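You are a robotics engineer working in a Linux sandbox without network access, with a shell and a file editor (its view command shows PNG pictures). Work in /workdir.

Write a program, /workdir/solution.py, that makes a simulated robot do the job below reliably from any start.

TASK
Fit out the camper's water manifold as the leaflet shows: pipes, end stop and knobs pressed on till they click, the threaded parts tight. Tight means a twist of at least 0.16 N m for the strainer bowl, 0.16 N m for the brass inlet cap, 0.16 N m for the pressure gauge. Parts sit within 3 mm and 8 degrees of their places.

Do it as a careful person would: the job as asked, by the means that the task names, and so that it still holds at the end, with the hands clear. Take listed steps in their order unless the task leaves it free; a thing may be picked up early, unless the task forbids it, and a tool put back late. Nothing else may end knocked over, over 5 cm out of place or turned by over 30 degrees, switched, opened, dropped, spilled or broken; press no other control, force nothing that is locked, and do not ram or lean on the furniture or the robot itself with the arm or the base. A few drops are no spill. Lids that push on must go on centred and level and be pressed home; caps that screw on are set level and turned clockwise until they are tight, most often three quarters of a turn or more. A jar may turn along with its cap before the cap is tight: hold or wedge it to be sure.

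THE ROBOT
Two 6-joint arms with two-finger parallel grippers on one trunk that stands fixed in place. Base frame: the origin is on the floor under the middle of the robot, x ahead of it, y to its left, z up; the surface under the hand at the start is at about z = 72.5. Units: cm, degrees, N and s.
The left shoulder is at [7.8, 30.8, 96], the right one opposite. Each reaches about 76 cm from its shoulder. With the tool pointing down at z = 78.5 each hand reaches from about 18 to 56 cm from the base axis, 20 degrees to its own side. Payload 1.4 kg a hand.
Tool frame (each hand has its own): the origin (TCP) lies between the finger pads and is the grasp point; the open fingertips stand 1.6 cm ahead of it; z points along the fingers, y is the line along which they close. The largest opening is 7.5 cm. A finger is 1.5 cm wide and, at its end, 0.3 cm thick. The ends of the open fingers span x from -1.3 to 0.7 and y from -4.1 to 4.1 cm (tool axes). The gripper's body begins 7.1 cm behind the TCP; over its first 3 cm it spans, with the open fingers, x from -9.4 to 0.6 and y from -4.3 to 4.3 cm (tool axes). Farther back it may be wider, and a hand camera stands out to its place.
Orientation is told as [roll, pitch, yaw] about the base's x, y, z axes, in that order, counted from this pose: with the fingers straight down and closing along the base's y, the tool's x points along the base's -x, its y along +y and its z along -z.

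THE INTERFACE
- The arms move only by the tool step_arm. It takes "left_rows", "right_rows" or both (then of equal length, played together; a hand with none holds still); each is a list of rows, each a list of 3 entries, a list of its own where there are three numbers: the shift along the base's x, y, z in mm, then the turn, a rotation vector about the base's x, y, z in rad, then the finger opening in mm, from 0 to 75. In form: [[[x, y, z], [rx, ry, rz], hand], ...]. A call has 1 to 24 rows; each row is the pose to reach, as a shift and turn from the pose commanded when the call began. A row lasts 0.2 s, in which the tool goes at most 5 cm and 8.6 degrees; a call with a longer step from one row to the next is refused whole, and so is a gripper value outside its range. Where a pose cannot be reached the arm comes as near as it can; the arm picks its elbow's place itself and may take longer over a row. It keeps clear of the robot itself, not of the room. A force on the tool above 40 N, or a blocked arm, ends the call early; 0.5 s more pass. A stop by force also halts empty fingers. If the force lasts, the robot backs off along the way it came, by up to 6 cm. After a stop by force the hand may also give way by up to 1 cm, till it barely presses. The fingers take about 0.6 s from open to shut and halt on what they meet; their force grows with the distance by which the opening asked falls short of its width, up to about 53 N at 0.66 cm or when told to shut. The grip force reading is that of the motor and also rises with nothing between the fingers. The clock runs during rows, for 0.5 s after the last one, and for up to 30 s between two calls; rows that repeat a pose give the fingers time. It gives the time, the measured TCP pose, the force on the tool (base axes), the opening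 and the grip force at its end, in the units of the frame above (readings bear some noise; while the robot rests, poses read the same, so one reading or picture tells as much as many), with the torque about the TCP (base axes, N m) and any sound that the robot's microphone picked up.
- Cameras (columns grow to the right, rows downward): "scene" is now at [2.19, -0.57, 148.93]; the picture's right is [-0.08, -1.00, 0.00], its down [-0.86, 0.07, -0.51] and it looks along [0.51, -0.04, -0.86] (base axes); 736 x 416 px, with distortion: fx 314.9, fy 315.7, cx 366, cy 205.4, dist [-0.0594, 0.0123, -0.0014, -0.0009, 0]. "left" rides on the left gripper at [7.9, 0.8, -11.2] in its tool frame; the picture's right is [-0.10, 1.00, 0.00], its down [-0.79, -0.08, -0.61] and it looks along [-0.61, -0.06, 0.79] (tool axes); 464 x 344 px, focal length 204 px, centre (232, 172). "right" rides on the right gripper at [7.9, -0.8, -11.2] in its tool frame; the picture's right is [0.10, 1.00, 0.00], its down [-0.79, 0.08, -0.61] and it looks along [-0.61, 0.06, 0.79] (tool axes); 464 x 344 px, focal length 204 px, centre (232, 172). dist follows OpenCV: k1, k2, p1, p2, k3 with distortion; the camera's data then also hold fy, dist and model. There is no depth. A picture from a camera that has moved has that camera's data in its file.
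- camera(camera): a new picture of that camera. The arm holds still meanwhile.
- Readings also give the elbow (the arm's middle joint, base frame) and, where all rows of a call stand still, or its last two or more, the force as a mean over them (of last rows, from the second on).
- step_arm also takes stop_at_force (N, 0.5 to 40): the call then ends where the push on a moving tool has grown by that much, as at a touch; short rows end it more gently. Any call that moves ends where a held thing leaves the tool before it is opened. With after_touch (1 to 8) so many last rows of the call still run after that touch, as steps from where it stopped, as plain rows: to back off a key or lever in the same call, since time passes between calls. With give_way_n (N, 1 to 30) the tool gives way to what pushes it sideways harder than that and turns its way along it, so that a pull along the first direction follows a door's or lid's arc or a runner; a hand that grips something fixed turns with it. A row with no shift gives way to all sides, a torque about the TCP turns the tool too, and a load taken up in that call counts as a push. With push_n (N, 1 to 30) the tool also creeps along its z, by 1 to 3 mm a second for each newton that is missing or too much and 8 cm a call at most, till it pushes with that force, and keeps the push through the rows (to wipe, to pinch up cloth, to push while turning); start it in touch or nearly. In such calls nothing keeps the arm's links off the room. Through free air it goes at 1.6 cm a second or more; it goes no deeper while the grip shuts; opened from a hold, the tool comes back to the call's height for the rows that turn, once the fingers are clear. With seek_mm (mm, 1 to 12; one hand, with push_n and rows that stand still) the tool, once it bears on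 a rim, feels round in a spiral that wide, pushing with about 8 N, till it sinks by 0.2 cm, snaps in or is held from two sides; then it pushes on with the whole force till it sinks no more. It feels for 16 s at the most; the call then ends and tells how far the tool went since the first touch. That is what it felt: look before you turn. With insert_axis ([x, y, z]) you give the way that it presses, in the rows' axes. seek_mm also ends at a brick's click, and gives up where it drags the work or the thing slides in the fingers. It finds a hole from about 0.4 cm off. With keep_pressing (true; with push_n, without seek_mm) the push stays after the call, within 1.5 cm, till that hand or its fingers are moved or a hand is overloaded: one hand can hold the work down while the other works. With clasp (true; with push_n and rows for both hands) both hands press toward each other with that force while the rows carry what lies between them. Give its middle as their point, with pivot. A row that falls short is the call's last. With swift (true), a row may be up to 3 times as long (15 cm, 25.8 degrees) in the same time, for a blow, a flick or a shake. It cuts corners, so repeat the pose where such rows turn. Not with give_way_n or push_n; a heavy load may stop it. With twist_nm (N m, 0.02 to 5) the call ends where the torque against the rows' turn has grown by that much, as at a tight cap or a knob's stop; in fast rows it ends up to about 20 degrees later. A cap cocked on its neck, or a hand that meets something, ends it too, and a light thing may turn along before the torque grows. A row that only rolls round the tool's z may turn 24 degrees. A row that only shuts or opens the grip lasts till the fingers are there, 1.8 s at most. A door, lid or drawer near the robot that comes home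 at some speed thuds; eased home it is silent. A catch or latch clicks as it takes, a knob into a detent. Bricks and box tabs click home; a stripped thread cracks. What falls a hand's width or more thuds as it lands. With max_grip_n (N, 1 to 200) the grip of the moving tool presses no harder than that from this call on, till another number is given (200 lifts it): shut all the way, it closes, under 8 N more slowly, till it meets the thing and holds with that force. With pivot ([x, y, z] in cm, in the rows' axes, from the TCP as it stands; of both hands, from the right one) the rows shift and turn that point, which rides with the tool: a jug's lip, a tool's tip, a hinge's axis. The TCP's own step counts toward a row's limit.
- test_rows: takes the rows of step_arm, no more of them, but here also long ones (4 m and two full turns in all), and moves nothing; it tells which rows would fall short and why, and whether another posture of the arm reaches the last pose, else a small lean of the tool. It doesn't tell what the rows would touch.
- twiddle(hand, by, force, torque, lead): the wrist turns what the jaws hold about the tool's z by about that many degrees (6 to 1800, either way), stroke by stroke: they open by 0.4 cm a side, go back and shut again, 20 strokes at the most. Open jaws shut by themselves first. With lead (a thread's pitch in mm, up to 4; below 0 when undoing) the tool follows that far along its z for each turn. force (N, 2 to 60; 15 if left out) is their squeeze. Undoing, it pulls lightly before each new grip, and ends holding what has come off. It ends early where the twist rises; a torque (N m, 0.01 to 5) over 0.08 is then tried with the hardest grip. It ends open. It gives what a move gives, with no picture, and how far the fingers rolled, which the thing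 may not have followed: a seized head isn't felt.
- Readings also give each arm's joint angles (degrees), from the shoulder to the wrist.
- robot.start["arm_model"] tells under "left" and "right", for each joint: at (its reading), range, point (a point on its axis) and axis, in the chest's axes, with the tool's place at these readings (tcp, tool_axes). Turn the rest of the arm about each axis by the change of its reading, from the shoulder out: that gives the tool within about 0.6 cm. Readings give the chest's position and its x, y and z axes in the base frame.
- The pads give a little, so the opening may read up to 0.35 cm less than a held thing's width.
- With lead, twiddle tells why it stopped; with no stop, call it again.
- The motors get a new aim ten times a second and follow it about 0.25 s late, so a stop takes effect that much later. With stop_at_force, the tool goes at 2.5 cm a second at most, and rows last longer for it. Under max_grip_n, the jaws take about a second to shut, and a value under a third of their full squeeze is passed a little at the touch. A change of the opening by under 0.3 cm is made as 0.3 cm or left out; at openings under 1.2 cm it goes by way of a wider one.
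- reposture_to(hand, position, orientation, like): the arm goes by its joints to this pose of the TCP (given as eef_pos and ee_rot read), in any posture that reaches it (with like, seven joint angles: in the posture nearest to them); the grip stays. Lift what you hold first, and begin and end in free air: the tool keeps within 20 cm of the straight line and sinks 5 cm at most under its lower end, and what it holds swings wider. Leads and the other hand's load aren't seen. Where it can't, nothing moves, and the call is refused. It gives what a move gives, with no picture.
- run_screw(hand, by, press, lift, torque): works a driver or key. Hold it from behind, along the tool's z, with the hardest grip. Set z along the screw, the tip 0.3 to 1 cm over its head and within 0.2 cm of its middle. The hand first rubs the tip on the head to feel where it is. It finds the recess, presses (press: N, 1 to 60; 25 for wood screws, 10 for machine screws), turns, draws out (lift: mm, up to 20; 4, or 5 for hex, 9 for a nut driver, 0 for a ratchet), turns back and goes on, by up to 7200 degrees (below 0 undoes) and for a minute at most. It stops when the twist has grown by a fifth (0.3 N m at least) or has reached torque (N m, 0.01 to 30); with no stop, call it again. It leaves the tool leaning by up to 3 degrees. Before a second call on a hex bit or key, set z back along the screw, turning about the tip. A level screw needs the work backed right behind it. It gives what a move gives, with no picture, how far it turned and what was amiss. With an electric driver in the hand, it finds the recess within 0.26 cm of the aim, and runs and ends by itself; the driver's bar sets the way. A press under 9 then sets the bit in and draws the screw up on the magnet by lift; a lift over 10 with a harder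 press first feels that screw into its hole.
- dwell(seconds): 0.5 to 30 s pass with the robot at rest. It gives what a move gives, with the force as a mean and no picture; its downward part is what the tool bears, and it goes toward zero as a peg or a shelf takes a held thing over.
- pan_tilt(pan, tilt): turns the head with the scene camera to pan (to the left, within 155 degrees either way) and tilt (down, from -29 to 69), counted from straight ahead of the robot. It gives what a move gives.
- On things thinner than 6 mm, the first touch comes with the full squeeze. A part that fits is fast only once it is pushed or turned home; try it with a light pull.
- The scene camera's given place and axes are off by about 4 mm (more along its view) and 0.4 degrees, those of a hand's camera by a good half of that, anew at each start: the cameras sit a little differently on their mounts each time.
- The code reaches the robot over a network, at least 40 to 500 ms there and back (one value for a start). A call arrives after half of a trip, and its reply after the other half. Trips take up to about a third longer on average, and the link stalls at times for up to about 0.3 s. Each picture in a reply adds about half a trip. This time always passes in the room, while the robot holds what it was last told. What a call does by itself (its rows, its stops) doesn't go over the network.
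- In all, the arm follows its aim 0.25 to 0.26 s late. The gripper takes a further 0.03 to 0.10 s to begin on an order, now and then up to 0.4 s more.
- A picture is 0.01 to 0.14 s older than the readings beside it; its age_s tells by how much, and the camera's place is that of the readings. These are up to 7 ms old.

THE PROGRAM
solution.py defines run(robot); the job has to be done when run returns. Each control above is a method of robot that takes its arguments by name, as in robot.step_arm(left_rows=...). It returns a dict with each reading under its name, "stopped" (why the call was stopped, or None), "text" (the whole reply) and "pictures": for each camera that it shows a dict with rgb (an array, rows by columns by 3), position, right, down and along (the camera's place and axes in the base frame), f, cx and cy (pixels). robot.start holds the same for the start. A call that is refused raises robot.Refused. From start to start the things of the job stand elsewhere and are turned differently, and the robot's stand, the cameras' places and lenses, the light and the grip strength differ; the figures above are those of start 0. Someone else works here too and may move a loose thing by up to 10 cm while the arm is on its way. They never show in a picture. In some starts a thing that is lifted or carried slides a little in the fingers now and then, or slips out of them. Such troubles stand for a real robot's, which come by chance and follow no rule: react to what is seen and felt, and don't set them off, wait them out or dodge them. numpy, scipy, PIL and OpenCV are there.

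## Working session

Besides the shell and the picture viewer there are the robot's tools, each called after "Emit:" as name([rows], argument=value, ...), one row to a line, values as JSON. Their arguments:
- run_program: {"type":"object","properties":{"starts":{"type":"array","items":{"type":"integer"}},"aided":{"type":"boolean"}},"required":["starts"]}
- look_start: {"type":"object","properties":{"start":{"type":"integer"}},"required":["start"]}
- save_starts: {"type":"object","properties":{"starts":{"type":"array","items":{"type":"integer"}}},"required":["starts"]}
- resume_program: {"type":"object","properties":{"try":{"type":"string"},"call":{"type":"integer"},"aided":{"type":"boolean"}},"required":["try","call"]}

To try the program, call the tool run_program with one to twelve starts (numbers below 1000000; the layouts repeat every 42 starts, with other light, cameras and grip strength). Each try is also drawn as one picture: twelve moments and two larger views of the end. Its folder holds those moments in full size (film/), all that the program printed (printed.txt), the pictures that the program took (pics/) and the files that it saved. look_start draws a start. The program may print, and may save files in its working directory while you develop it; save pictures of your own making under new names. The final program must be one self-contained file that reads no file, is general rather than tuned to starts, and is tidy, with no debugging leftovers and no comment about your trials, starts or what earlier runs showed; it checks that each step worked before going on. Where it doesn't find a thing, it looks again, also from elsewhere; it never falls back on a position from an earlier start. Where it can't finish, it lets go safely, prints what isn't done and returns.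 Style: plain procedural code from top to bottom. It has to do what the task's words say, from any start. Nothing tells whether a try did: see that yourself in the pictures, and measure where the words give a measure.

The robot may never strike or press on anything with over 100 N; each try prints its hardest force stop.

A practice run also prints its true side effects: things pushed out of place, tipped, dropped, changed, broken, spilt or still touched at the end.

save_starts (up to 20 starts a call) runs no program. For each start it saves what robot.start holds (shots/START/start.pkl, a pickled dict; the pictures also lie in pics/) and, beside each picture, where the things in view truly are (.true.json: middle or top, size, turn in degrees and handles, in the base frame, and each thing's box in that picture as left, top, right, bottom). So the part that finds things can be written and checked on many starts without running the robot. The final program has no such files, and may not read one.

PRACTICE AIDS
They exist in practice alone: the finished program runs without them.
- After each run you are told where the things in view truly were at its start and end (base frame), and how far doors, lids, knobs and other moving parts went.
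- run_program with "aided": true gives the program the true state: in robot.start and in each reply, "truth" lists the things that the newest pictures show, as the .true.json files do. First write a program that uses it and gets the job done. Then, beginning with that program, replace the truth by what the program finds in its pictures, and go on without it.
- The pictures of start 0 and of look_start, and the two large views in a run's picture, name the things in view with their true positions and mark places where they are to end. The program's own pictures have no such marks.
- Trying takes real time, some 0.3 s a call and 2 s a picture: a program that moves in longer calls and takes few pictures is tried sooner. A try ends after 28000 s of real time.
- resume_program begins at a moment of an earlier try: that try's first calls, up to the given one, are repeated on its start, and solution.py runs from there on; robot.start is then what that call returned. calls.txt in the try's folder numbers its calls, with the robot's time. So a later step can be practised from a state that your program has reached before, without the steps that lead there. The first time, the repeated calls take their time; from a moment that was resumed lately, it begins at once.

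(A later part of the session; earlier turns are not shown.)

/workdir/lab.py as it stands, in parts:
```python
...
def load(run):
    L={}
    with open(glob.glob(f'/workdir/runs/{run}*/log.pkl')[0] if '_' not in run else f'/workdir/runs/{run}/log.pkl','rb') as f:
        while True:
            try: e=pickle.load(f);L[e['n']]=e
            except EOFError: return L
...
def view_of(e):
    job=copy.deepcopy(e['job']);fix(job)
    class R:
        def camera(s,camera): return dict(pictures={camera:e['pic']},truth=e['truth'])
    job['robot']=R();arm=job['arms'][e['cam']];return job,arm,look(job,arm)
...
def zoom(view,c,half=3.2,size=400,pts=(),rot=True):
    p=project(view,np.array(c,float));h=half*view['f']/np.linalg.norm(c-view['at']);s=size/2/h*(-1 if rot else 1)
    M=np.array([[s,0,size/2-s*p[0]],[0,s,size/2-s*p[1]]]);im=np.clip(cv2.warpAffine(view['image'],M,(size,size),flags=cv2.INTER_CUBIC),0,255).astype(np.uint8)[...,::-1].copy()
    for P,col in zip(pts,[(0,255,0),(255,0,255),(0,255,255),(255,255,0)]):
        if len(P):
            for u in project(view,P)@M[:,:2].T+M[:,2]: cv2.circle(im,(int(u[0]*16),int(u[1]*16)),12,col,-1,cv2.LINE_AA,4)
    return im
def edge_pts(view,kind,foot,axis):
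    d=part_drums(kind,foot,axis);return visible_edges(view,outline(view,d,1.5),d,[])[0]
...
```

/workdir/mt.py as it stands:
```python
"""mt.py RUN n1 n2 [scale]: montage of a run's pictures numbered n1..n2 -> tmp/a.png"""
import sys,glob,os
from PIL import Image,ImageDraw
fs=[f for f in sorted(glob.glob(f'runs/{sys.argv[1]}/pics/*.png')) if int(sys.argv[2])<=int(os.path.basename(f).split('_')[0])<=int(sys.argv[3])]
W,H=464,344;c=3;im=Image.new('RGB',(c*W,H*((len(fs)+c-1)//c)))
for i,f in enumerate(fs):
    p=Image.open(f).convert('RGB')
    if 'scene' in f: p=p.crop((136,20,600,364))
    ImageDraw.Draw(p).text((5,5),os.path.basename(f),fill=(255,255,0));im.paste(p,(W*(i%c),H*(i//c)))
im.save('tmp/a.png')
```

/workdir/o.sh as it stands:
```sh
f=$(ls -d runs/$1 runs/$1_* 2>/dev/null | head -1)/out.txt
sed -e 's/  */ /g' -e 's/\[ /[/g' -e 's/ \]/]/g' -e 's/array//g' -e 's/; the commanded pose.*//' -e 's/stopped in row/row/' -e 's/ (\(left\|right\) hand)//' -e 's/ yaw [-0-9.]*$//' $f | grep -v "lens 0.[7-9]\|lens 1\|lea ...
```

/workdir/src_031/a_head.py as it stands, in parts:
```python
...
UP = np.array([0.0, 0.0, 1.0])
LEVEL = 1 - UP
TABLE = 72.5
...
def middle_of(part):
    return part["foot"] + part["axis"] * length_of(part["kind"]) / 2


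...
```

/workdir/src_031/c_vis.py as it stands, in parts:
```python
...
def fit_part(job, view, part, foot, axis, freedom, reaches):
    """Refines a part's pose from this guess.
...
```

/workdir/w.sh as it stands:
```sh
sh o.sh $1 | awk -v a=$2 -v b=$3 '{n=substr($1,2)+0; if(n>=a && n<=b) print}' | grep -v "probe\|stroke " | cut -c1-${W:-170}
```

Emit:
run_program(starts=[437,422,1020,1015,1016,1018,1031,1035,1012,1041,1034,1010], aided=true)

```text
start 437: the program ran to its end; ended at 2633 s after 806 calls; force stops 0; side effects: none; picture: runs/035_start437/film.png
truly, at the start (base frame, cm): strainer screen middle [50.3, 26.6, 74.3], turned -1.0 degrees; blue pipe middle [51.8, -27.8, 76.3], turned -125.0 degrees; blue valve knob middle [30.3, 19.2, 73.6], turned -119.0 degrees; blue pipe middle [56.2, -30.9, 76.3], turned -125.0 degrees; blue valve knob middle [33.3, 29.0, 73.6], turned 178.0 degrees; red pipe middle [48.0, -33.2, 76.3], turned -125.0 degrees; red valve knob middle [37.5, 15.0, 73.6], turned -124.0 degrees; red pipe middle [52.4, -36.3, 76.3], turned -125.0 degrees; red valve knob middle [49.5, 37.8, 73.6], turned -107.0 degrees; end stop middle [63.1, -10.6, 73.5], turned 128.0 degrees; strainer bowl middle [30.1, 1.7, 74.7], turned -162.0 degrees; brass inlet cap middle [37.0, 0.0, 73.2], turned 51.0 degrees; pressure gauge middle [26.9, -33.5, 74.2], turned -47.0 degrees; parts board middle [54.3, -33.6, 73.5], turned -125.0 degrees; manifold panel middle [49.3, -2.0, 75.4], turned -90.0 degrees
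truly, at the end (base frame, cm): strainer screen middle [52.6, 9.2, 78.5], turned -21.0 degrees; blue pipe middle [52.7, 2.9, 79.4], turned -94.0 degrees; blue valve knob middle [44.7, -1.4, 78.4], turned -146.0 degrees; blue pipe middle [52.5, -1.8, 79.4], turned -95.0 degrees; blue valve knob middle [44.9, 3.3, 78.4], turned 104.0 degrees; red pipe middle [52.1, -11.1, 79.4], turned -101.0 degrees; red valve knob middle [44.4, -10.8, 78.4], turned -154.0 degrees; red pipe middle [52.3, -6.5, 79.4], turned -91.0 degrees; red valve knob middle [44.5, -6.1, 78.4], turned -168.0 degrees; end stop middle [51.9, -16.0, 78.0], turned 164.0 degrees; strainer bowl middle [52.6, 9.2, 78.9], turned -128.0 degrees; brass inlet cap middle [44.8, 9.6, 77.5], turned 69.0 degrees; pressure gauge middle [44.1, -16.2, 79.2], turned -53.0 degrees; pump head middle [37.5, -65.0, 75.0], turned -90.0 degrees; furred valve plate middle [49.5, -66.0, 73.1], turned -90.0 degrees
Looking things over again, since the blue knob is not where it was seen.
Looking things over again, since the gauge would not go onto its seat.

start 422: the program ran to its end; ended at 2720 s after 933 calls; force stops 0; side effects: none; picture: runs/035_start422/film.png
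truly, at the start (base frame, cm): strainer screen middle [57.7, 30.6, 74.3], turned 101.0 degrees; blue pipe middle [44.0, -21.8, 76.3], turned -100.0 degrees; blue pipe middle [49.3, -22.7, 76.3], turned -100.0 degrees; blue valve knob middle [41.2, 35.0, 73.6], turned -44.0 degrees; red pipe middle [42.8, -28.3, 76.3], turned -100.0 degrees; red valve knob middle [35.6, 26.6, 73.6], turned -166.0 degrees; red pipe middle [48.1, -29.2, 76.3], turned -100.0 degrees; red valve knob middle [51.5, 35.8, 73.6], turned -78.0 degrees; end stop middle [64.0, -26.6, 73.5], turned 1.0 degrees; brass inlet cap middle [42.7, -11.4, 73.2], turned 27.0 degrees; pressure gauge middle [69.6, -9.3, 74.2], turned -115.0 degrees; manifold panel middle [54.4, 3.0, 75.4], turned -90.0 degrees; pump head middle [42.5, -60.0, 75.0], turned -90.0 degrees; parts board middle [48.7, -26.0, 73.5], turned -100.0 degrees; furred valve plate middle [54.5, -61.0, 73.1], turned -90.0 degrees
truly, at the end (base frame, cm): strainer screen middle [56.8, 14.4, 78.5], turned 94.0 degrees; blue pipe middle [56.8, 8.2, 79.4], turned -71.0 degrees; blue valve knob middle [48.8, 3.8, 78.4], turned -134.0 degrees; blue pipe middle [56.6, 3.5, 79.4], turned -77.0 degrees; blue valve knob middle [49.0, 8.5, 78.4], turned -104.0 degrees; red pipe middle [56.1, -5.9, 79.4], turned -77.0 degrees; red valve knob middle [48.6, -0.8, 78.4], turned 150.0 degrees; red pipe middle [56.4, -1.2, 79.4], turned -88.0 degrees; red valve knob middle [48.3, -5.5, 78.4], turned -122.0 degrees; end stop middle [55.9, -10.8, 78.0], turned -105.0 degrees; strainer bowl middle [56.7, 14.5, 78.9], turned 136.0 degrees; brass inlet cap middle [48.9, 14.9, 77.5], turned -108.0 degrees; pressure gauge middle [48.1, -10.9, 79.2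], turned -127.0 degrees; pump head middle [42.5, -60.0, 75.0], turned -90.0 degrees
Looking things over again, since the gauge is not where it was seen.
Looking things over again, since the gauge is not where it was seen.
Looking things over again, since the left arm was stopped: stopped in row 13 (left hand): the held thing left the tool; the commanded pose is now the measured one.
Looking things over again, since the cap would not go onto its seat.

start 1020: the program ran to its end; ended at 2386 s after 758 calls; force stops 0; side effects: none; picture: runs/035_start1020/film.png
truly, at the start (base frame, cm): strainer screen middle [37.2, 5.9, 74.3], turned 179.0 degrees; blue pipe middle [50.6, -14.3, 76.3], turned -96.0 degrees; blue valve knob middle [33.1, 21.1, 73.6], turned 135.0 degrees; blue pipe middle [56.0, -14.8, 76.3], turned -96.0 degrees; blue valve knob middle [34.7, 43.3, 73.6], turned 77.0 degrees; red pipe middle [49.9, -20.9, 76.3], turned -96.0 degrees; red valve knob middle [37.9, 27.9, 73.6], turned -124.0 degrees; red pipe middle [55.3, -21.4, 76.3], turned -96.0 degrees; red valve knob middle [56.0, 37.3, 73.6], turned 151.0 degrees; end stop middle [70.2, -17.4, 73.5], turned -97.0 degrees; strainer bowl middle [58.3, 45.0, 74.7], turned 29.0 degrees; brass inlet cap middle [31.6, -9.9, 73.2], turned 133.0 degrees; pressure gauge middle [44.6, -21.8, 74.2], turned 156.0 degrees; manifold panel middle [49.4, 8.0, 75.4], turned -90.0 degrees; parts board middle [55.6, -18.1, 73.5], turned -96.0 degrees; pump head middle [37.5, -55.0, 75.0], turned -90.0 degrees
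truly, at the end (base frame, cm): strainer screen middle [52.8, 19.9, 78.5], turned -161.0 degrees; blue pipe middle [53.4, 13.6, 79.4], turned -70.0 degrees; blue valve knob middle [45.6, 8.8, 78.4], turned 97.0 degrees; blue pipe middle [53.4, 8.9, 79.4], turned -75.0 degrees; blue valve knob middle [45.6, 13.5, 78.4], turned -6.0 degrees; red pipe middle [53.5, -0.5, 79.4], turned -70.0 degrees; red valve knob middle [45.7, 4.1, 78.4], turned -171.0 degrees; red pipe middle [53.5, 4.2, 79.4], turned -67.0 degrees; red valve knob middle [45.7, -0.6, 78.4], turned 103.0 degrees; end stop middle [53.6, -5.4, 78.0], turned -130.0 degrees; strainer bowl middle [52.9, 19.9, 78.9], turned 17.0 degrees; brass inlet cap middle [45.1, 19.8, 77.5], turned -173.0 degrees; pressure gauge middle [45.8, -6.0, 79.2], turned -160.0 degrees; pump head middle [37.5, -55.0, 75.0], turned -90.0 degrees; furred valve plate middle [49.5, -56.0, 73.1], turned -90.0 degrees; pump motor middle [48.5, -72.0, 78.8], turned -90.0 degrees

start 1015: the program ran to its end; ended at 2229 s after 724 calls; force stops 0; side effects: none; picture: runs/035_start1015/film.png
truly, at the start (base frame, cm): strainer screen middle [35.3, 10.9, 74.3], turned 65.0 degrees; blue pipe middle [41.0, -25.8, 76.3], turned -80.0 degrees; blue valve knob middle [49.8, 31.2, 73.6], turned -47.0 degrees; blue pipe middle [46.3, -24.9, 76.3], turned -80.0 degrees; blue valve knob middle [60.5, 35.2, 73.6], turned 23.0 degrees; red pipe middle [42.1, -32.3, 76.3], turned -80.0 degrees; red valve knob middle [31.2, 16.6, 73.6], turned 67.0 degrees; red pipe middle [47.4, -31.4, 76.3], turned -80.0 degrees; red valve knob middle [33.4, 37.7, 73.6], turned -150.0 degrees; end stop middle [69.3, -20.6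, 73.5], turned 114.0 degrees; strainer bowl middle [63.1, 16.8, 74.7], turned 75.0 degrees; brass inlet cap middle [34.5, 3.1, 73.2], turned 101.0 degrees; pressure gauge middle [32.3, -8.3, 74.2], turned -69.0 degrees; manifold panel middle [49.4, 3.0, 75.4], turned -90.0 degrees; parts board middle [46.8, -28.1, 73.5], turned -80.0 degrees
truly, at the end (base frame, cm): strainer screen middle [53.1, 14.4, 78.5], turned 78.0 degrees; blue pipe middle [53.3, 8.2, 79.4], turned -51.0 degrees; blue valve knob middle [45.3, 3.8, 78.4], turned -105.0 degrees; blue pipe middle [53.1, 3.5, 79.4], turned -56.0 degrees; blue valve knob middle [45.5, 8.5, 78.4], turned -36.0 degrees; red pipe middle [52.7, -5.9, 79.4], turned -51.0 degrees; red valve knob middle [44.9, -5.6, 78.4], turned 37.0 degrees; red pipe middle [52.9, -1.2, 79.4], turned -48.0 degrees; red valve knob middle [45.1, -0.9, 78.4], turned 139.0 degrees; end stop middle [52.5, -10.8, 78.0], turned 132.0 degrees; strainer bowl middle [53.2, 14.5, 78.9], turned 77.0 degrees; brass inlet cap middle [45.4, 14.8, 77.5], turned 164.0 degrees; pressure gauge middle [44.7, -11.0, 79.2], turned -56.0 degrees; pump head middle [37.5, -60.0, 75.0], turned -90.0 degrees; furred valve plate middle [49.5, -61.0, 73.1], turned -90.0 degrees

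start 1016: the program ran to its end; ended at 2217 s after 754 calls; force stops 0; side effects: none; picture: runs/035_start1016/film.png
truly, at the start (base frame, cm): strainer screen middle [67.4, 2.9, 74.3], turned -111.0 degrees; blue pipe middle [40.3, -27.0, 76.3], turned -93.0 degrees; blue valve knob middle [48.6, 24.8, 73.6], turned 139.0 degrees; blue pipe middle [45.7, -27.3, 76.3], turned -93.0 degrees; blue valve knob middle [57.8, 31.0, 73.6], turned 28.0 degrees; red pipe middle [40.0, -33.6, 76.3], turned -93.0 degrees; red valve knob middle [37.2, 21.7, 73.6], turned -125.0 degrees; red pipe middle [45.3, -33.9, 76.3], turned -93.0 degrees; red valve knob middle [46.9, 33.0, 73.6], turned -43.0 degrees; end stop middle [66.2, -16.5, 73.5], turned -156.0 degrees; strainer bowl middle [39.1, 33.7, 74.7], turned -70.0 degrees; brass inlet cap middle [40.5, 7.2, 73.2], turned -57.0 degrees; pressure gauge middle [69.1, -32.3, 74.2], turned 73.0 degrees; manifold panel middle [54.3, -2.0, 75.4], turned -90.0 degrees; pump head middle [42.5, -65.0, 75.0], turned -90.0 degrees; parts board middle [45.5, -30.6, 73.5], turned -93.0 degrees
truly, at the end (base frame, cm): strainer screen middle [58.0, 9.7, 78.5], turned -78.0 degrees; blue pipe middle [57.9, 3.4, 79.4], turned -68.0 degrees; blue valve knob middle [50.1, 4.1, 78.4], turned 90.0 degrees; blue pipe middle [57.5, -1.3, 79.4], turned -77.0 degrees; blue valve knob middle [49.7, -0.6, 78.4], turned -25.0 degrees; red pipe middle [57.1, -6.0, 79.4], turned -63.0 degrees; red valve knob middle [48.9, -10.0, 78.4], turned -170.0 degrees; red pipe middle [56.7, -10.7, 79.4], turned -71.0 degrees; red valve knob middle [49.3, -5.3, 78.4], turned -111.0 degrees; end stop middle [56.2, -15.6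, 78.0], turned -133.0 degrees; strainer bowl middle [58.1, 9.7, 78.9], turned -83.0 degrees; brass inlet cap middle [50.3, 10.4, 77.5], turned -36.0 degrees; pressure gauge middle [48.4, -15.4, 79.2], turned 108.0 degrees; pump head middle [42.5, -65.0, 75.0], turned -90.0 degrees

start 1018: the program ran to its end; ended at 2071 s after 728 calls; force stops 0; side effects: none; picture: runs/035_start1018/film.png
truly, at the start (base frame, cm): strainer screen middle [49.2, 21.9, 74.3], turned 70.0 degrees; blue pipe middle [48.0, -32.9, 76.3], turned -85.0 degrees; blue valve knob middle [37.2, 18.2, 73.6], turned -79.0 degrees; blue pipe middle [53.4, -32.4, 76.3], turned -85.0 degrees; blue valve knob middle [43.4, 19.1, 73.6], turned -127.0 degrees; red pipe middle [48.5, -39.5, 76.3], turned -85.0 degrees; red valve knob middle [58.4, 19.7, 73.6], turned -97.0 degrees; red pipe middle [53.9, -39.0, 76.3], turned -85.0 degrees; red valve knob middle [59.6, 25.0, 73.6], turned -116.0 degrees; end stop middle [67.1, -23.4, 73.6], turned -33.0 degrees; strainer bowl middle [38.6, 8.9, 74.7], turned 55.0 degrees; brass inlet cap middle [35.6, -35.3, 73.2], turned 22.0 degrees; pressure gauge middle [49.0, -47.1, 74.2], turned -130.0 degrees; pump head middle [42.5, -70.0, 75.0], turned -90.0 degrees; furred valve plate middle [54.5, -71.0, 73.1], turned -90.0 degrees; parts board middle [53.6, -35.7, 73.5], turned -85.0 degrees
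truly, at the end (base frame, cm): strainer screen middle [57.0, 4.9, 78.5], turned 57.0 degrees; blue pipe middle [57.6, -1.4, 79.4], turned -54.0 degrees; blue valve knob middle [49.8, -1.7, 78.4], turned -104.0 degrees; blue pipe middle [57.8, -6.0, 79.4], turned -56.0 degrees; blue valve knob middle [50.1, -6.4, 78.4], turned -152.0 degrees; red pipe middle [58.3, -15.4, 79.4], turned -58.0 degrees; red valve knob middle [50.3, -11.1, 78.4], turned -119.0 degrees; red pipe middle [58.1, -10.7, 79.4], turned -53.0 degrees; red valve knob middle [50.5, -15.8, 78.4], turned -144.0 degrees; end stop middle [58.5, -20.3, 78.0], turned 125.0 degrees; strainer bowl middle [57.0, 4.9, 78.9], turned 78.0 degrees; brass inlet cap middle [49.2, 4.6, 77.5], turned 93.0 degrees; pressure gauge middle [50.7, -21.2, 79.2], turned -75.0 degrees; pump head middle [42.5, -70.0, 75.0], turned -90.0 degrees

start 1031: the program ran to its end; ended at 2160 s after 752 calls; force stops 0; side effects: none; picture: runs/035_start1031/film.png
truly, at the start (base frame, cm): strainer screen middle [62.6, 9.7, 74.3], turned 31.0 degrees; blue pipe middle [47.4, -12.9, 76.3], turned -85.0 degrees; blue valve knob middle [43.4, 41.5, 73.6], turned -54.0 degrees; blue pipe middle [52.8, -12.4, 76.3], turned -85.0 degrees; blue valve knob middle [35.0, 38.3, 73.6], turned 48.0 degrees; red pipe middle [48.0, -19.5, 76.3], turned -85.0 degrees; red valve knob middle [36.2, 20.6, 73.6], turned 32.0 degrees; red pipe middle [53.3, -19.0, 76.3], turned -85.0 degrees; red valve knob middle [32.7, 49.4, 73.6], turned -61.0 degrees; end stop middle [64.2, -2.7, 73.5], turned 128.0 degrees; strainer bowl middle [63.1, 31.2, 74.7], turned 9.0 degrees; brass inlet cap middle [30.2, 7.3,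 73.2], turned 136.0 degrees; pressure gauge middle [43.7, -26.8, 74.2], turned 119.0 degrees; manifold panel middle [49.4, 13.0, 75.4], turned -90.0 degrees; parts board middle [53.1, -15.7, 73.5], turned -85.0 degrees; pump head middle [37.5, -50.0, 75.0], turned -90.0 degrees
truly, at the end (base frame, cm): strainer screen middle [52.9, 25.3, 78.5], turned 85.0 degrees; blue pipe middle [53.2, 18.9, 79.4], turned -54.0 degrees; blue valve knob middle [45.3, 14.3, 78.4], turned -137.0 degrees; blue pipe middle [53.1, 14.2, 79.4], turned -63.0 degrees; blue valve knob middle [45.4, 19.0, 78.4], turned 67.0 degrees; red pipe middle [53.1, 9.5, 79.4], turned -61.0 degrees; red valve knob middle [45.3, 9.6, 78.4], turned -18.0 degrees; red pipe middle [53.0, 4.8, 79.4], turned -63.0 degrees; red valve knob middle [45.2, 4.9, 78.4], turned -132.0 degrees; end stop middle [52.9, -0.1, 78.0], turned 47.0 degrees; strainer bowl middle [52.9, 25.2, 78.9], turned 0.0 degrees; brass inlet cap middle [45.1, 25.3, 77.5], turned -159.0 degrees; pressure gauge middle [45.1, -0.5, 79.2], turned 160.0 degrees; pump head middle [37.5, -50.0, 75.0], turned -90.0 degrees; pump motor middle [48.5, -67.0, 78.8], turned -90.0 degrees; furred valve plate middle [49.5, -51.0, 73.1], turned -90.0 degrees
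Looking things over again, since the bowl is not where it was seen.

start 1035: the program ran to its end; ended at 2119 s after 739 calls; force stops 0; side effects: none; picture: runs/035_start1035/film.png
truly, at the start (base frame, cm): strainer screen middle [34.8, 32.7, 74.3], turned -129.0 degrees; blue pipe middle [34.4, -29.6, 76.3], turned -77.0 degrees; blue valve knob middle [44.0, 20.6, 73.6], turned 99.0 degrees; blue pipe middle [39.7, -28.3, 76.3], turned -77.0 degrees; blue valve knob middle [32.0, 26.1, 73.6], turned 149.0 degrees; red pipe middle [36.0, -36.0, 76.3], turned -77.0 degrees; red valve knob middle [62.8, 14.6, 73.6], turned 151.0 degrees; red pipe middle [41.2, -34.7, 76.3], turned -77.0 degrees; red valve knob middle [46.8, 29.9, 73.6], turned -146.0 degrees; end stop middle [47.9, -23.5, 73.6], turned 159.0 degrees; strainer bowl middle [35.7, 18.5, 74.7], turned -152.0 degrees; brass inlet cap middle [32.1, -11.9, 73.2], turned -27.0 degrees; pressure gauge middle [56.2, -39.4, 74.2], turned 123.0 degrees; manifold panel middle [49.3, -2.0, 75.4], turned -90.0 degrees; parts board middle [40.5, -31.5, 73.5], turned -77.0 degrees
truly, at the end (base frame, cm): strainer screen middle [53.0, 9.4, 78.5], turned -157.0 degrees; blue pipe middle [53.0, -1.6, 79.4], turned -39.0 degrees; blue valve knob middle [45.2, -1.3, 78.4], turned 64.0 degrees; blue pipe middle [53.2, 3.1, 79.4], turned -40.0 degrees; blue valve knob middle [45.4, 3.4, 78.4], turned 94.0 degrees; red pipe middle [52.5, -11.0, 79.4], turned -46.0 degrees; red valve knob middle [45.0, -6.0, 78.4], turned 121.0 degrees; red pipe middle [52.7, -6.3, 79.4], turned -44.0 degrees; red valve knob middle [44.7, -10.7, 78.4], turned 167.0 degrees; end stop middle [52.3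, -15.9, 78.0], turned -102.0 degrees; strainer bowl middle [53.0, 9.4, 78.9], turned -148.0 degrees; brass inlet cap middle [45.2, 9.7, 77.5], turned 23.0 degrees; pressure gauge middle [44.5, -16.1, 79.2], turned 174.0 degrees; pump head middle [37.5, -65.0, 75.0], turned -90.0 degrees; parts board middle [40.3, -31.5, 73.5], turned -77.0 degrees; furred valve plate middle [49.5, -66.0, 73.1], turned -90.0 degrees

start 1012: the program ran to its end; ended at 2150 s after 784 calls; force stops 0; side effects: none; picture: runs/035_start1012/film.png
truly, at the start (base frame, cm): strainer screen middle [37.7, 22.9, 74.3], turned -116.0 degrees; blue pipe middle [41.3, -23.1, 76.3], turned -96.0 degrees; blue valve knob middle [54.4, 27.5, 73.6], turned -70.0 degrees; blue pipe middle [46.7, -23.7, 76.3], turned -96.0 degrees; blue valve knob middle [55.8, 42.1, 73.6], turned 85.0 degrees; red pipe middle [40.6, -29.7, 76.3], turned -96.0 degrees; red valve knob middle [42.9, 9.2, 73.6], turned -10.0 degrees; red pipe middle [46.0, -30.3, 76.3], turned -96.0 degrees; red valve knob middle [43.2, 40.9, 73.6], turned -62.0 degrees; end stop middle [68.7, -3.6, 73.5], turned 67.0 degrees; strainer bowl middle [36.6, 13.3, 74.7], turned -88.0 degrees; brass inlet cap middle [33.3, 6.6, 73.2], turned -160.0 degrees; pressure gauge middle [39.3, 0.4, 74.2], turned -152.0 degrees; parts board middle [46.3, -27.0, 73.5], turned -96.0 degrees; manifold panel middle [54.3, 3.0, 75.4], turned -90.0 degrees
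truly, at the end (base frame, cm): strainer screen middle [57.9, 14.6, 78.5], turned -128.0 degrees; blue pipe middle [58.3, 8.4, 79.4], turned -61.0 degrees; blue valve knob middle [50.4, 3.8, 78.4], turned -113.0 degrees; blue pipe middle [58.2, 3.7, 79.4], turned -73.0 degrees; blue valve knob middle [50.5, 8.5, 78.4], turned 23.0 degrees; red pipe middle [58.2, -1.0, 79.4], turned -69.0 degrees; red valve knob middle [50.4, -5.6, 78.4], turned -30.0 degrees; red pipe middle [58.2, -5.7, 79.4], turned -70.0 degrees; red valve knob middle [50.4, -0.9, 78.4], turned -128.0 degrees; end stop middle [58.1, -10.6, 78.0], turned 175.0 degrees; strainer bowl middle [57.9, 14.7, 78.9], turned -64.0 degrees; brass inlet cap middle [50.1, 14.8, 77.5], turned -121.0 degrees; pressure gauge middle [50.3, -11.0, 79.2], turned -149.0 degrees; pump head middle [42.5, -60.0, 75.0], turned -90.0 degrees
Looking things over again, since the hand has no room or no reach with this grip.

start 1041: the program ran to its end; ended at 2212 s after 784 calls; force stops 0; side effects: none; picture: runs/035_start1041/film.png
truly, at the start (base frame, cm): strainer screen middle [61.8, 35.0, 74.3], turned -49.0 degrees; blue pipe middle [47.0, -24.5, 76.3], turned -102.0 degrees; blue valve knob middle [55.4, 21.1, 73.6], turned -105.0 degrees; blue pipe middle [52.3, -25.6, 76.3], turned -102.0 degrees; blue valve knob middle [37.4, 26.7, 73.6], turned -104.0 degrees; red pipe middle [45.6, -31.0, 76.3], turned -102.0 degrees; red valve knob middle [45.3, 24.9, 73.6], turned 103.0 degrees; red pipe middle [50.9, -32.1, 76.3], turned -102.0 degrees; red valve knob middle [35.5, 32.6, 73.6], turned -35.0 degrees; end stop middle [65.3, -31.4, 73.5], turned -179.0 degrees; strainer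 bowl middle [53.1, 28.6, 74.7], turned 0.0 degrees; brass inlet cap middle [77.7, -32.1, 73.2], turned -125.0 degrees; pressure gauge middle [44.1, -41.1, 74.2], turned 170.0 degrees; manifold panel middle [54.3, -2.0, 75.4], turned -90.0 degrees; pump head middle [42.5, -65.0, 75.0], turned -90.0 degrees; parts board middle [51.6, -28.9, 73.5], turned -102.0 degrees
truly, at the end (base frame, cm): strainer screen middle [57.5, 8.7, 78.5], turned -73.0 degrees; blue pipe middle [56.8, -2.2, 79.4], turned -86.0 degrees; blue valve knob middle [49.1, -1.4, 78.4], turned -144.0 degrees; blue pipe middle [57.3, 2.4, 79.4], turned -84.0 degrees; blue valve knob middle [49.6, 3.2, 78.4], turned -151.0 degrees; red pipe middle [55.9, -11.6, 79.4], turned -89.0 degrees; red valve knob middle [48.1, -10.8, 78.4], turned 66.0 degrees; red pipe middle [56.3, -6.9, 79.4], turned -89.0 degrees; red valve knob middle [48.6, -6.1, 78.4], turned -89.0 degrees; end stop middle [55.3, -16.5, 78.0], turned 158.0 degrees; strainer bowl middle [57.6, 8.7, 78.9], turned -15.0 degrees; brass inlet cap middle [49.8, 9.6, 77.5], turned -124.0 degrees; pressure gauge middle [47.5, -16.1, 79.2], turned -147.0 degrees; pump head middle [42.5, -65.0, 75.0], turned -90.0 degrees
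Looking things over again, since the right arm was stopped: stopped in row 22 (right hand): the held thing left the tool; the commanded pose is now the measured one.
Looking things over again, since the end stop has slipped out of the fingers.

start 1034: the program ran to its end; ended at 2029 s after 703 calls; force stops 0; side effects: none; picture: runs/035_start1034/film.png
truly, at the start (base frame, cm): strainer screen middle [39.8, 37.9, 74.3], turned -100.0 degrees; blue pipe middle [51.0, -23.6, 76.3], turned -105.0 degrees; blue valve knob middle [35.9, 13.7, 73.6], turned 15.0 degrees; blue pipe middle [56.2, -24.9, 76.3], turned -105.0 degrees; blue valve knob middle [45.9, 28.2, 73.6], turned -21.0 degrees; red pipe middle [49.4, -29.9, 76.3], turned -105.0 degrees; red valve knob middle [41.5, 19.3, 73.6], turned 147.0 degrees; red pipe middle [54.6, -31.3, 76.3], turned -105.0 degrees; red valve knob middle [30.3, 24.2, 73.6], turned -54.0 degrees; end stop middle [69.2, -36.5, 73.6], turned -57.0 degrees; strainer bowl middle [34.6, 6.6, 74.7], turned 131.0 degrees; brass inlet cap middle [34.0, -15.5, 73.2], turned 169.0 degrees; pressure gauge middle [36.6, -31.6, 74.2], turned -14.0 degrees; pump head middle [37.5, -65.0, 75.0], turned -90.0 degrees; manifold panel middle [49.3, -2.0, 75.4], turned -90.0 degrees; furred valve plate middle [49.5, -66.0, 73.1], turned -90.0 degrees
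truly, at the end (base frame, cm): strainer screen middle [52.9, 9.6, 78.5], turned -138.0 degrees; blue pipe middle [53.5, -1.3, 79.4], turned -80.0 degrees; blue valve knob middle [45.6, 3.2, 78.4], turned -8.0 degrees; blue pipe middle [53.4, 3.4, 79.4], turned -76.0 degrees; blue valve knob middle [45.7, -1.5, 78.4], turned -64.0 degrees; red pipe middle [53.7, -10.7, 79.4], turned -82.0 degrees; red valve knob middle [45.9, -10.9, 78.4], turned 121.0 degrees; red pipe middle [53.6, -6.0, 79.4], turned -75.0 degrees; red valve knob middle [45.8, -6.2, 78.4], turned -59.0 degrees; end stop middle [53.7, -15.6, 78.0], turned 161.0 degrees; strainer bowl middle [52.9, 9.7, 78.9], turned 160.0 degrees; brass inlet cap middle [45.1, 9.5, 77.5], turned -144.0 degrees; pressure gauge middle [45.9, -16.3, 79.2], turned 17.0 degrees; pump head middle [37.5, -65.0, 75.0], turned -90.0 degrees; furred valve plate middle [49.5, -66.0, 73.1], turned -90.0 degrees

start 1010: the program ran to its end; ended at 2438 s after 779 calls; force stops 0; side effects: none; picture: runs/035_start1010/film.png
truly, at the start (base frame, cm): strainer screen middle [57.7, 30.6, 74.3], turned 101.0 degrees; blue pipe middle [44.0, -21.8, 76.3], turned -100.0 degrees; blue valve knob middle [50.8, 23.5, 73.6], turned -96.0 degrees; blue pipe middle [49.3, -22.7, 76.3], turned -100.0 degrees; blue valve knob middle [41.2, 35.0, 73.6], turned -44.0 degrees; red pipe middle [42.8, -28.3, 76.3], turned -100.0 degrees; red valve knob middle [35.6, 26.6, 73.6], turned -166.0 degrees; red pipe middle [48.1, -29.2, 76.3], turned -100.0 degrees; red valve knob middle [51.5, 35.8, 73.6], turned -78.0 degrees; end stop middle [64.0, -26.6, 73.5], turned 1.0 degrees; strainer bowl middle [68.7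, 38.1, 74.7], turned 156.0 degrees; brass inlet cap middle [42.7, -11.4, 73.2], turned 27.0 degrees; pressure gauge middle [69.6, -9.3, 74.2], turned -115.0 degrees; pump head middle [42.5, -60.0, 75.0], turned -90.0 degrees; parts board middle [48.7, -26.0, 73.5], turned -100.0 degrees; furred valve plate middle [54.5, -61.0, 73.1], turned -90.0 degrees
truly, at the end (base frame, cm): strainer screen middle [56.6, 14.4, 78.5], turned 80.0 degrees; blue pipe middle [56.5, 8.0, 79.4], turned -72.0 degrees; blue valve knob middle [48.4, 4.0, 78.4], turned -136.0 degrees; blue pipe middle [56.1, 3.4, 79.4], turned -82.0 degrees; blue valve knob middle [48.8, 8.7, 78.4], turned -109.0 degrees; red pipe middle [55.3, -6.0, 79.4], turned -80.0 degrees; red valve knob middle [48.0, -0.7, 78.4], turned 147.0 degrees; red pipe middle [55.7, -1.3, 79.4], turned -89.0 degrees; red valve knob middle [47.6, -5.3, 78.4], turned -124.0 degrees; end stop middle [54.9, -10.9, 78.0], turned 125.0 degrees; strainer bowl middle [56.7, 14.3, 78.9], turned 137.0 degrees; brass inlet cap middle [48.9, 15.0, 77.5], turned 38.0 degrees; pressure gauge middle [47.1, -10.7, 79.2], turned -135.0 degrees; pump head middle [42.5, -60.0, 75.0], turned -90.0 degrees
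Looking things over again, since the gauge is not where it was seen.
Looking things over again, since the gauge is not where it was seen.
```

```bash
cd /workdir && export OMP_NUM_THREADS=1 && python sm.py 035 | cut -c1-520
```

```text
035_start1010 plans 15 [73]MULTI [373]NOTENT bow1065:2.0/1.8 <[499] the gauge is not where it was seen> <[507] the gauge is not where it was seen> gau1426:0.8/0.5 cap1062:2.7/2.9
035_start1012 plans 15 [54]MULTI <[54] the hand has no room or no reach with this grip> bow1062:0.7/0.8 [555]ent12 gau1424:1.3/1.2 cap1066:1.4/1.0
035_start1015 plans 14 [60]MULTI bow1059:0.4/0.4 gau1425:1.5/1.1 cap1063:2.8/2.8
035_start1016 plans 17 [395]NOTENT bow1052:3.0/2.7 gau1432:1.8/1.6 cap1062:3.0/1.2
035_start1018 plans 15 bow1066:1.7/1.5 gau1423:0.5/0.5 cap1060:1.0/0.9
035_start1020 plans 14 [75]pr25.0/0 [98]pr27.5/1 [416]NOTENT bow1061:3.0/1.7 gau1420:0.7/0.6 cap1078:2.0/2.1
035_start1031 plans 16 <[368] the bowl is not where it was seen> [402]ent7 bow1058:1.8/0.3 gau1423:0.6/0.4 cap1062:2.7/2.8
035_start1034 plans 13 [256]MULTI bow1062:0.9/0.8 gau1420:0.4/0.5 cap1061:2.3/2.0
035_start1035 plans 15 bow1062:1.2/1.4 gau1419:2.2/2.4 cap1062:2.7/1.0
035_start1041 plans 16 <[40] the right arm was stopped: stopped in row 22 (right hand): t> <[44] the end stop has slipped out of the fingers> bow1061:1.4/1.0 gau1427:0.8/0.4 [659]TILTcap180/0 cap1064:2.5/2.8
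035_start422 plans 22 [376]NOTENT bow1062:2.8/2.8 <[493] the gauge is not where it was seen> <[507] the gauge is not where it was seen> gau1428:1.1/1.1 <[673] the left arm was stopped: stopped in row 13 (left hand): the> [681]TILTcap89/142 [695]TILTcap0/180 [699]TILTcap0/180 [726]NOTENT [745]NOTENT [764]NOTENT <[768] the cap would not go onto its seat> cap1075:2.9/2.7
035_start437 plans 17 <[314] the blue knob is not where it was seen> bow1064:1.4/1.1 [504]TILTgau45/0 [510]TILTgau45/0 [513]TILTgau46/0 [524]MULTI <[545] the gauge would not go onto its seat> gau1421:2.3/1.9 cap1063:2.6/2.2
```

```bash
cd /workdir && sh w.sh 035_start437 498 575 | cut -c1-190; python mt.py 035_start437 505 550
```

```text
[499] SITS bowl ax [0.3 -0.3] 0.9 [-0.2 -0.02 0.49] | err [2.3 0.1 -0.] tilt 0 76.7
[499] PLAN ('gauge', -3.8, -14.0) right phi 0 y 0.0 pad 0.0 pick 0.24 total 0.52 from [26.81 -33.16] to None
[504] sight gauge ax [-0.55 0.44 0.71] 0.69 0.71 False margin 0.05 | err [12.6 -8. -2.1] tilt 0 72.5
[507] sight gauge ax [-1.2 -0.] 0.72 0.49 False margin 0.03 | err [1.8 2.3 -0.3] tilt 0 72.5
[510] sight gauge ax [-0.61 -0.36 0.71] 0.68 0.69 False margin 0.02 | err [13.6 9.7 -2.3] tilt 0 72.5
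[510] PLAN ('gauge', -3.8, -14.0) right phi -40 y 0.0 pad 0.0 pick 0.14 total 3.87 from [29.32 -31.9] to None
[513] sight gauge ax [-0.56 -0.44 0.7] 0.71 0.71 False margin 0.11 | err [12.9 10.8 -2.8] tilt 0 72.5
[517] low gauge ax [-0.56 -0.44 0.7] 0.25 by [1.42 0.92 -0.03] 0.0 | err [14.4 11.7 -2.9] tilt 0 72.5
[524] load gauge ax [-0.1 1.2] 0.55 slid [-16.4 0.98 17.04] MULTI | err [5.3 -6.6 -36.1] tilt 45 79.6
[527] load gauge ax [-0.5 1.1] 0.55 slid [-0.95 0.41 0.51] | err [5.3 -5.5 -38.] tilt 46 81.5
[529] entered 1 [0.8 -2.2 -4.07]
[531] pull [-0.27 -0.07 0.5]
[532] pull [0.05 0.04 1.2]
[533] load gauge ax [-0.3 -0.3] 0.52 slid [-0.89 0.33 0.43] | err [4.9 -3.5 -38.1] tilt 47 82.2
[535] entered 1 [1. -2.9 -5.32]
[537] pull [-0.06 -0.09 0.62]
[538] pull [0.09 -0. 1.12]
[539] load gauge ax [-0.5 0.1] 0.57 slid [-0.94 0.36 0.65] | err [5.4 -4. -38.] tilt 47 82.1
[541] entered 1 [0.94 -2.8 -4.69]
[543] pull [-0.07 -0.14 0.56]
[544] pull [0.14 0.01 1.27]
[545] load gauge ax [-0.6 0.] 0.6 slid [-0.98 0.3 0.55] | err [5.6 -3.9 -38.3] tilt 47 82.3
[545] SETBACK the gauge would not go onto its seat
[549] load gauge ax [-0.61 -0.36 0.71] 0.56 slid [-1.66 0.57 0.54] | err [29.4 20.7 -20.7] tilt 4 75.4
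[555] PLAN ('gauge', -3.8, -14.0) right phi 4 y 0.0 pad 0.0 pick 0.23 total 0.49 from [30.9 -10.08] to None
[559] sight gauge ax [0. -1.3] 0.84 0.5 True margin 0.01 | err [1.9 3.2 0.2] tilt 0 72.5
[562] sight gauge ax [-1.2 0.2] 0.81 0.5 True margin 0.12 | err [1.3 0.4 0.1] tilt 0 72.5
[565] sight gauge ax [0.1 -1.6] 0.83 0.58 False margin 0.24 | err [2.8 3.6 0.1] tilt 0 72.5
[569] low gauge ax [-0.5 -0.2] 0.51 by [2. 1.39 -0.37] 0.0 | err [4.6 5.4 -0.3] tilt 0 72.5
[575] load gauge ax [2.6 1.2] 0.54 slid [2.97 -0.19 -0.85] | err [2.1 1.9 -2.6] tilt 1 79.9
```

View /workdir/tmp/a.png

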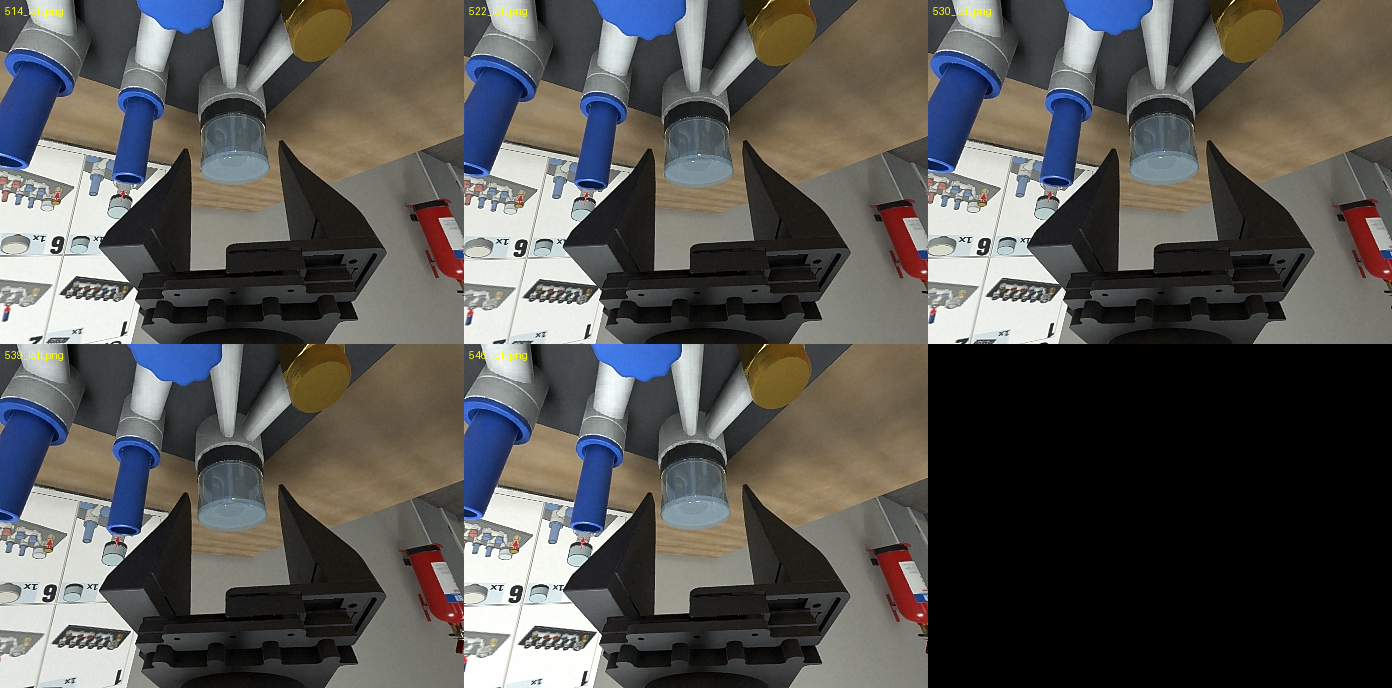

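```bash
cd /workdir && export OMP_NUM_THREADS=1; cat > pg.py <<'E'
from lab import *
# pg.py KIND RUN:n ... : zoom on the true place of a part, with the upright model's visible edges (green matched)
kind=sys.argv[1];ims=[];C={}
NAME={'strainer screen':'screen','strainer bowl':'bowl','brass inlet cap':'cap','pressure gauge':'gauge'}
for a in sys.argv[2:]:
    r,n=a.split(':');n=int(n);L=C[r]=C.get(r) or load(r.replace('_','_start'))
    job,arm,v=view_of(L[n]);p=[p for p in job['parts'] if p['kind']==kind][0]
    t=[t for t in L[n]['truth'] if NAME.get(t['name'],t['name'])==kind]
    c=np.array(t[0]['centre']) if t else middle_of(p)
    f=max([fit_part(job,v,p,c*LEVEL+TABLE*UP+[x,y,0],UP,0.4*np.eye(6,2),(6,3,2)) for x,y in 0.5*np.mgrid[-1:2,-1:2].reshape(2,-1).T],key=lambda f:f.worth)
    z=zoom(v,c,3.8,230);cv2.putText(z,f'{a} {f.share:.2f}',(4,16),0,.5,(0,255,255))
    ims.append(np.vstack([z,zoom(v,c,3.8,230,[edge_pts(v,kind,f.foot,UP)])]))
ims+=[0*ims[0]]*(-len(ims)%6)
cv2.imwrite('tmp/a.png',np.vstack([np.hstack(ims[i:i+6]) for i in range(0,len(ims),6)]))
E
for r in 1020 1015 1016 1018; do grep -m1 "sight gauge" runs/035_start$r/out.txt | cut -c1-8; done; python pg.py gauge 035_437:{504,507,510,513,559,562} 035_1010:{499,507} 035_422:493 031_118:528
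```

```text
[506] si
[473] si
[508] si
[485] si
```

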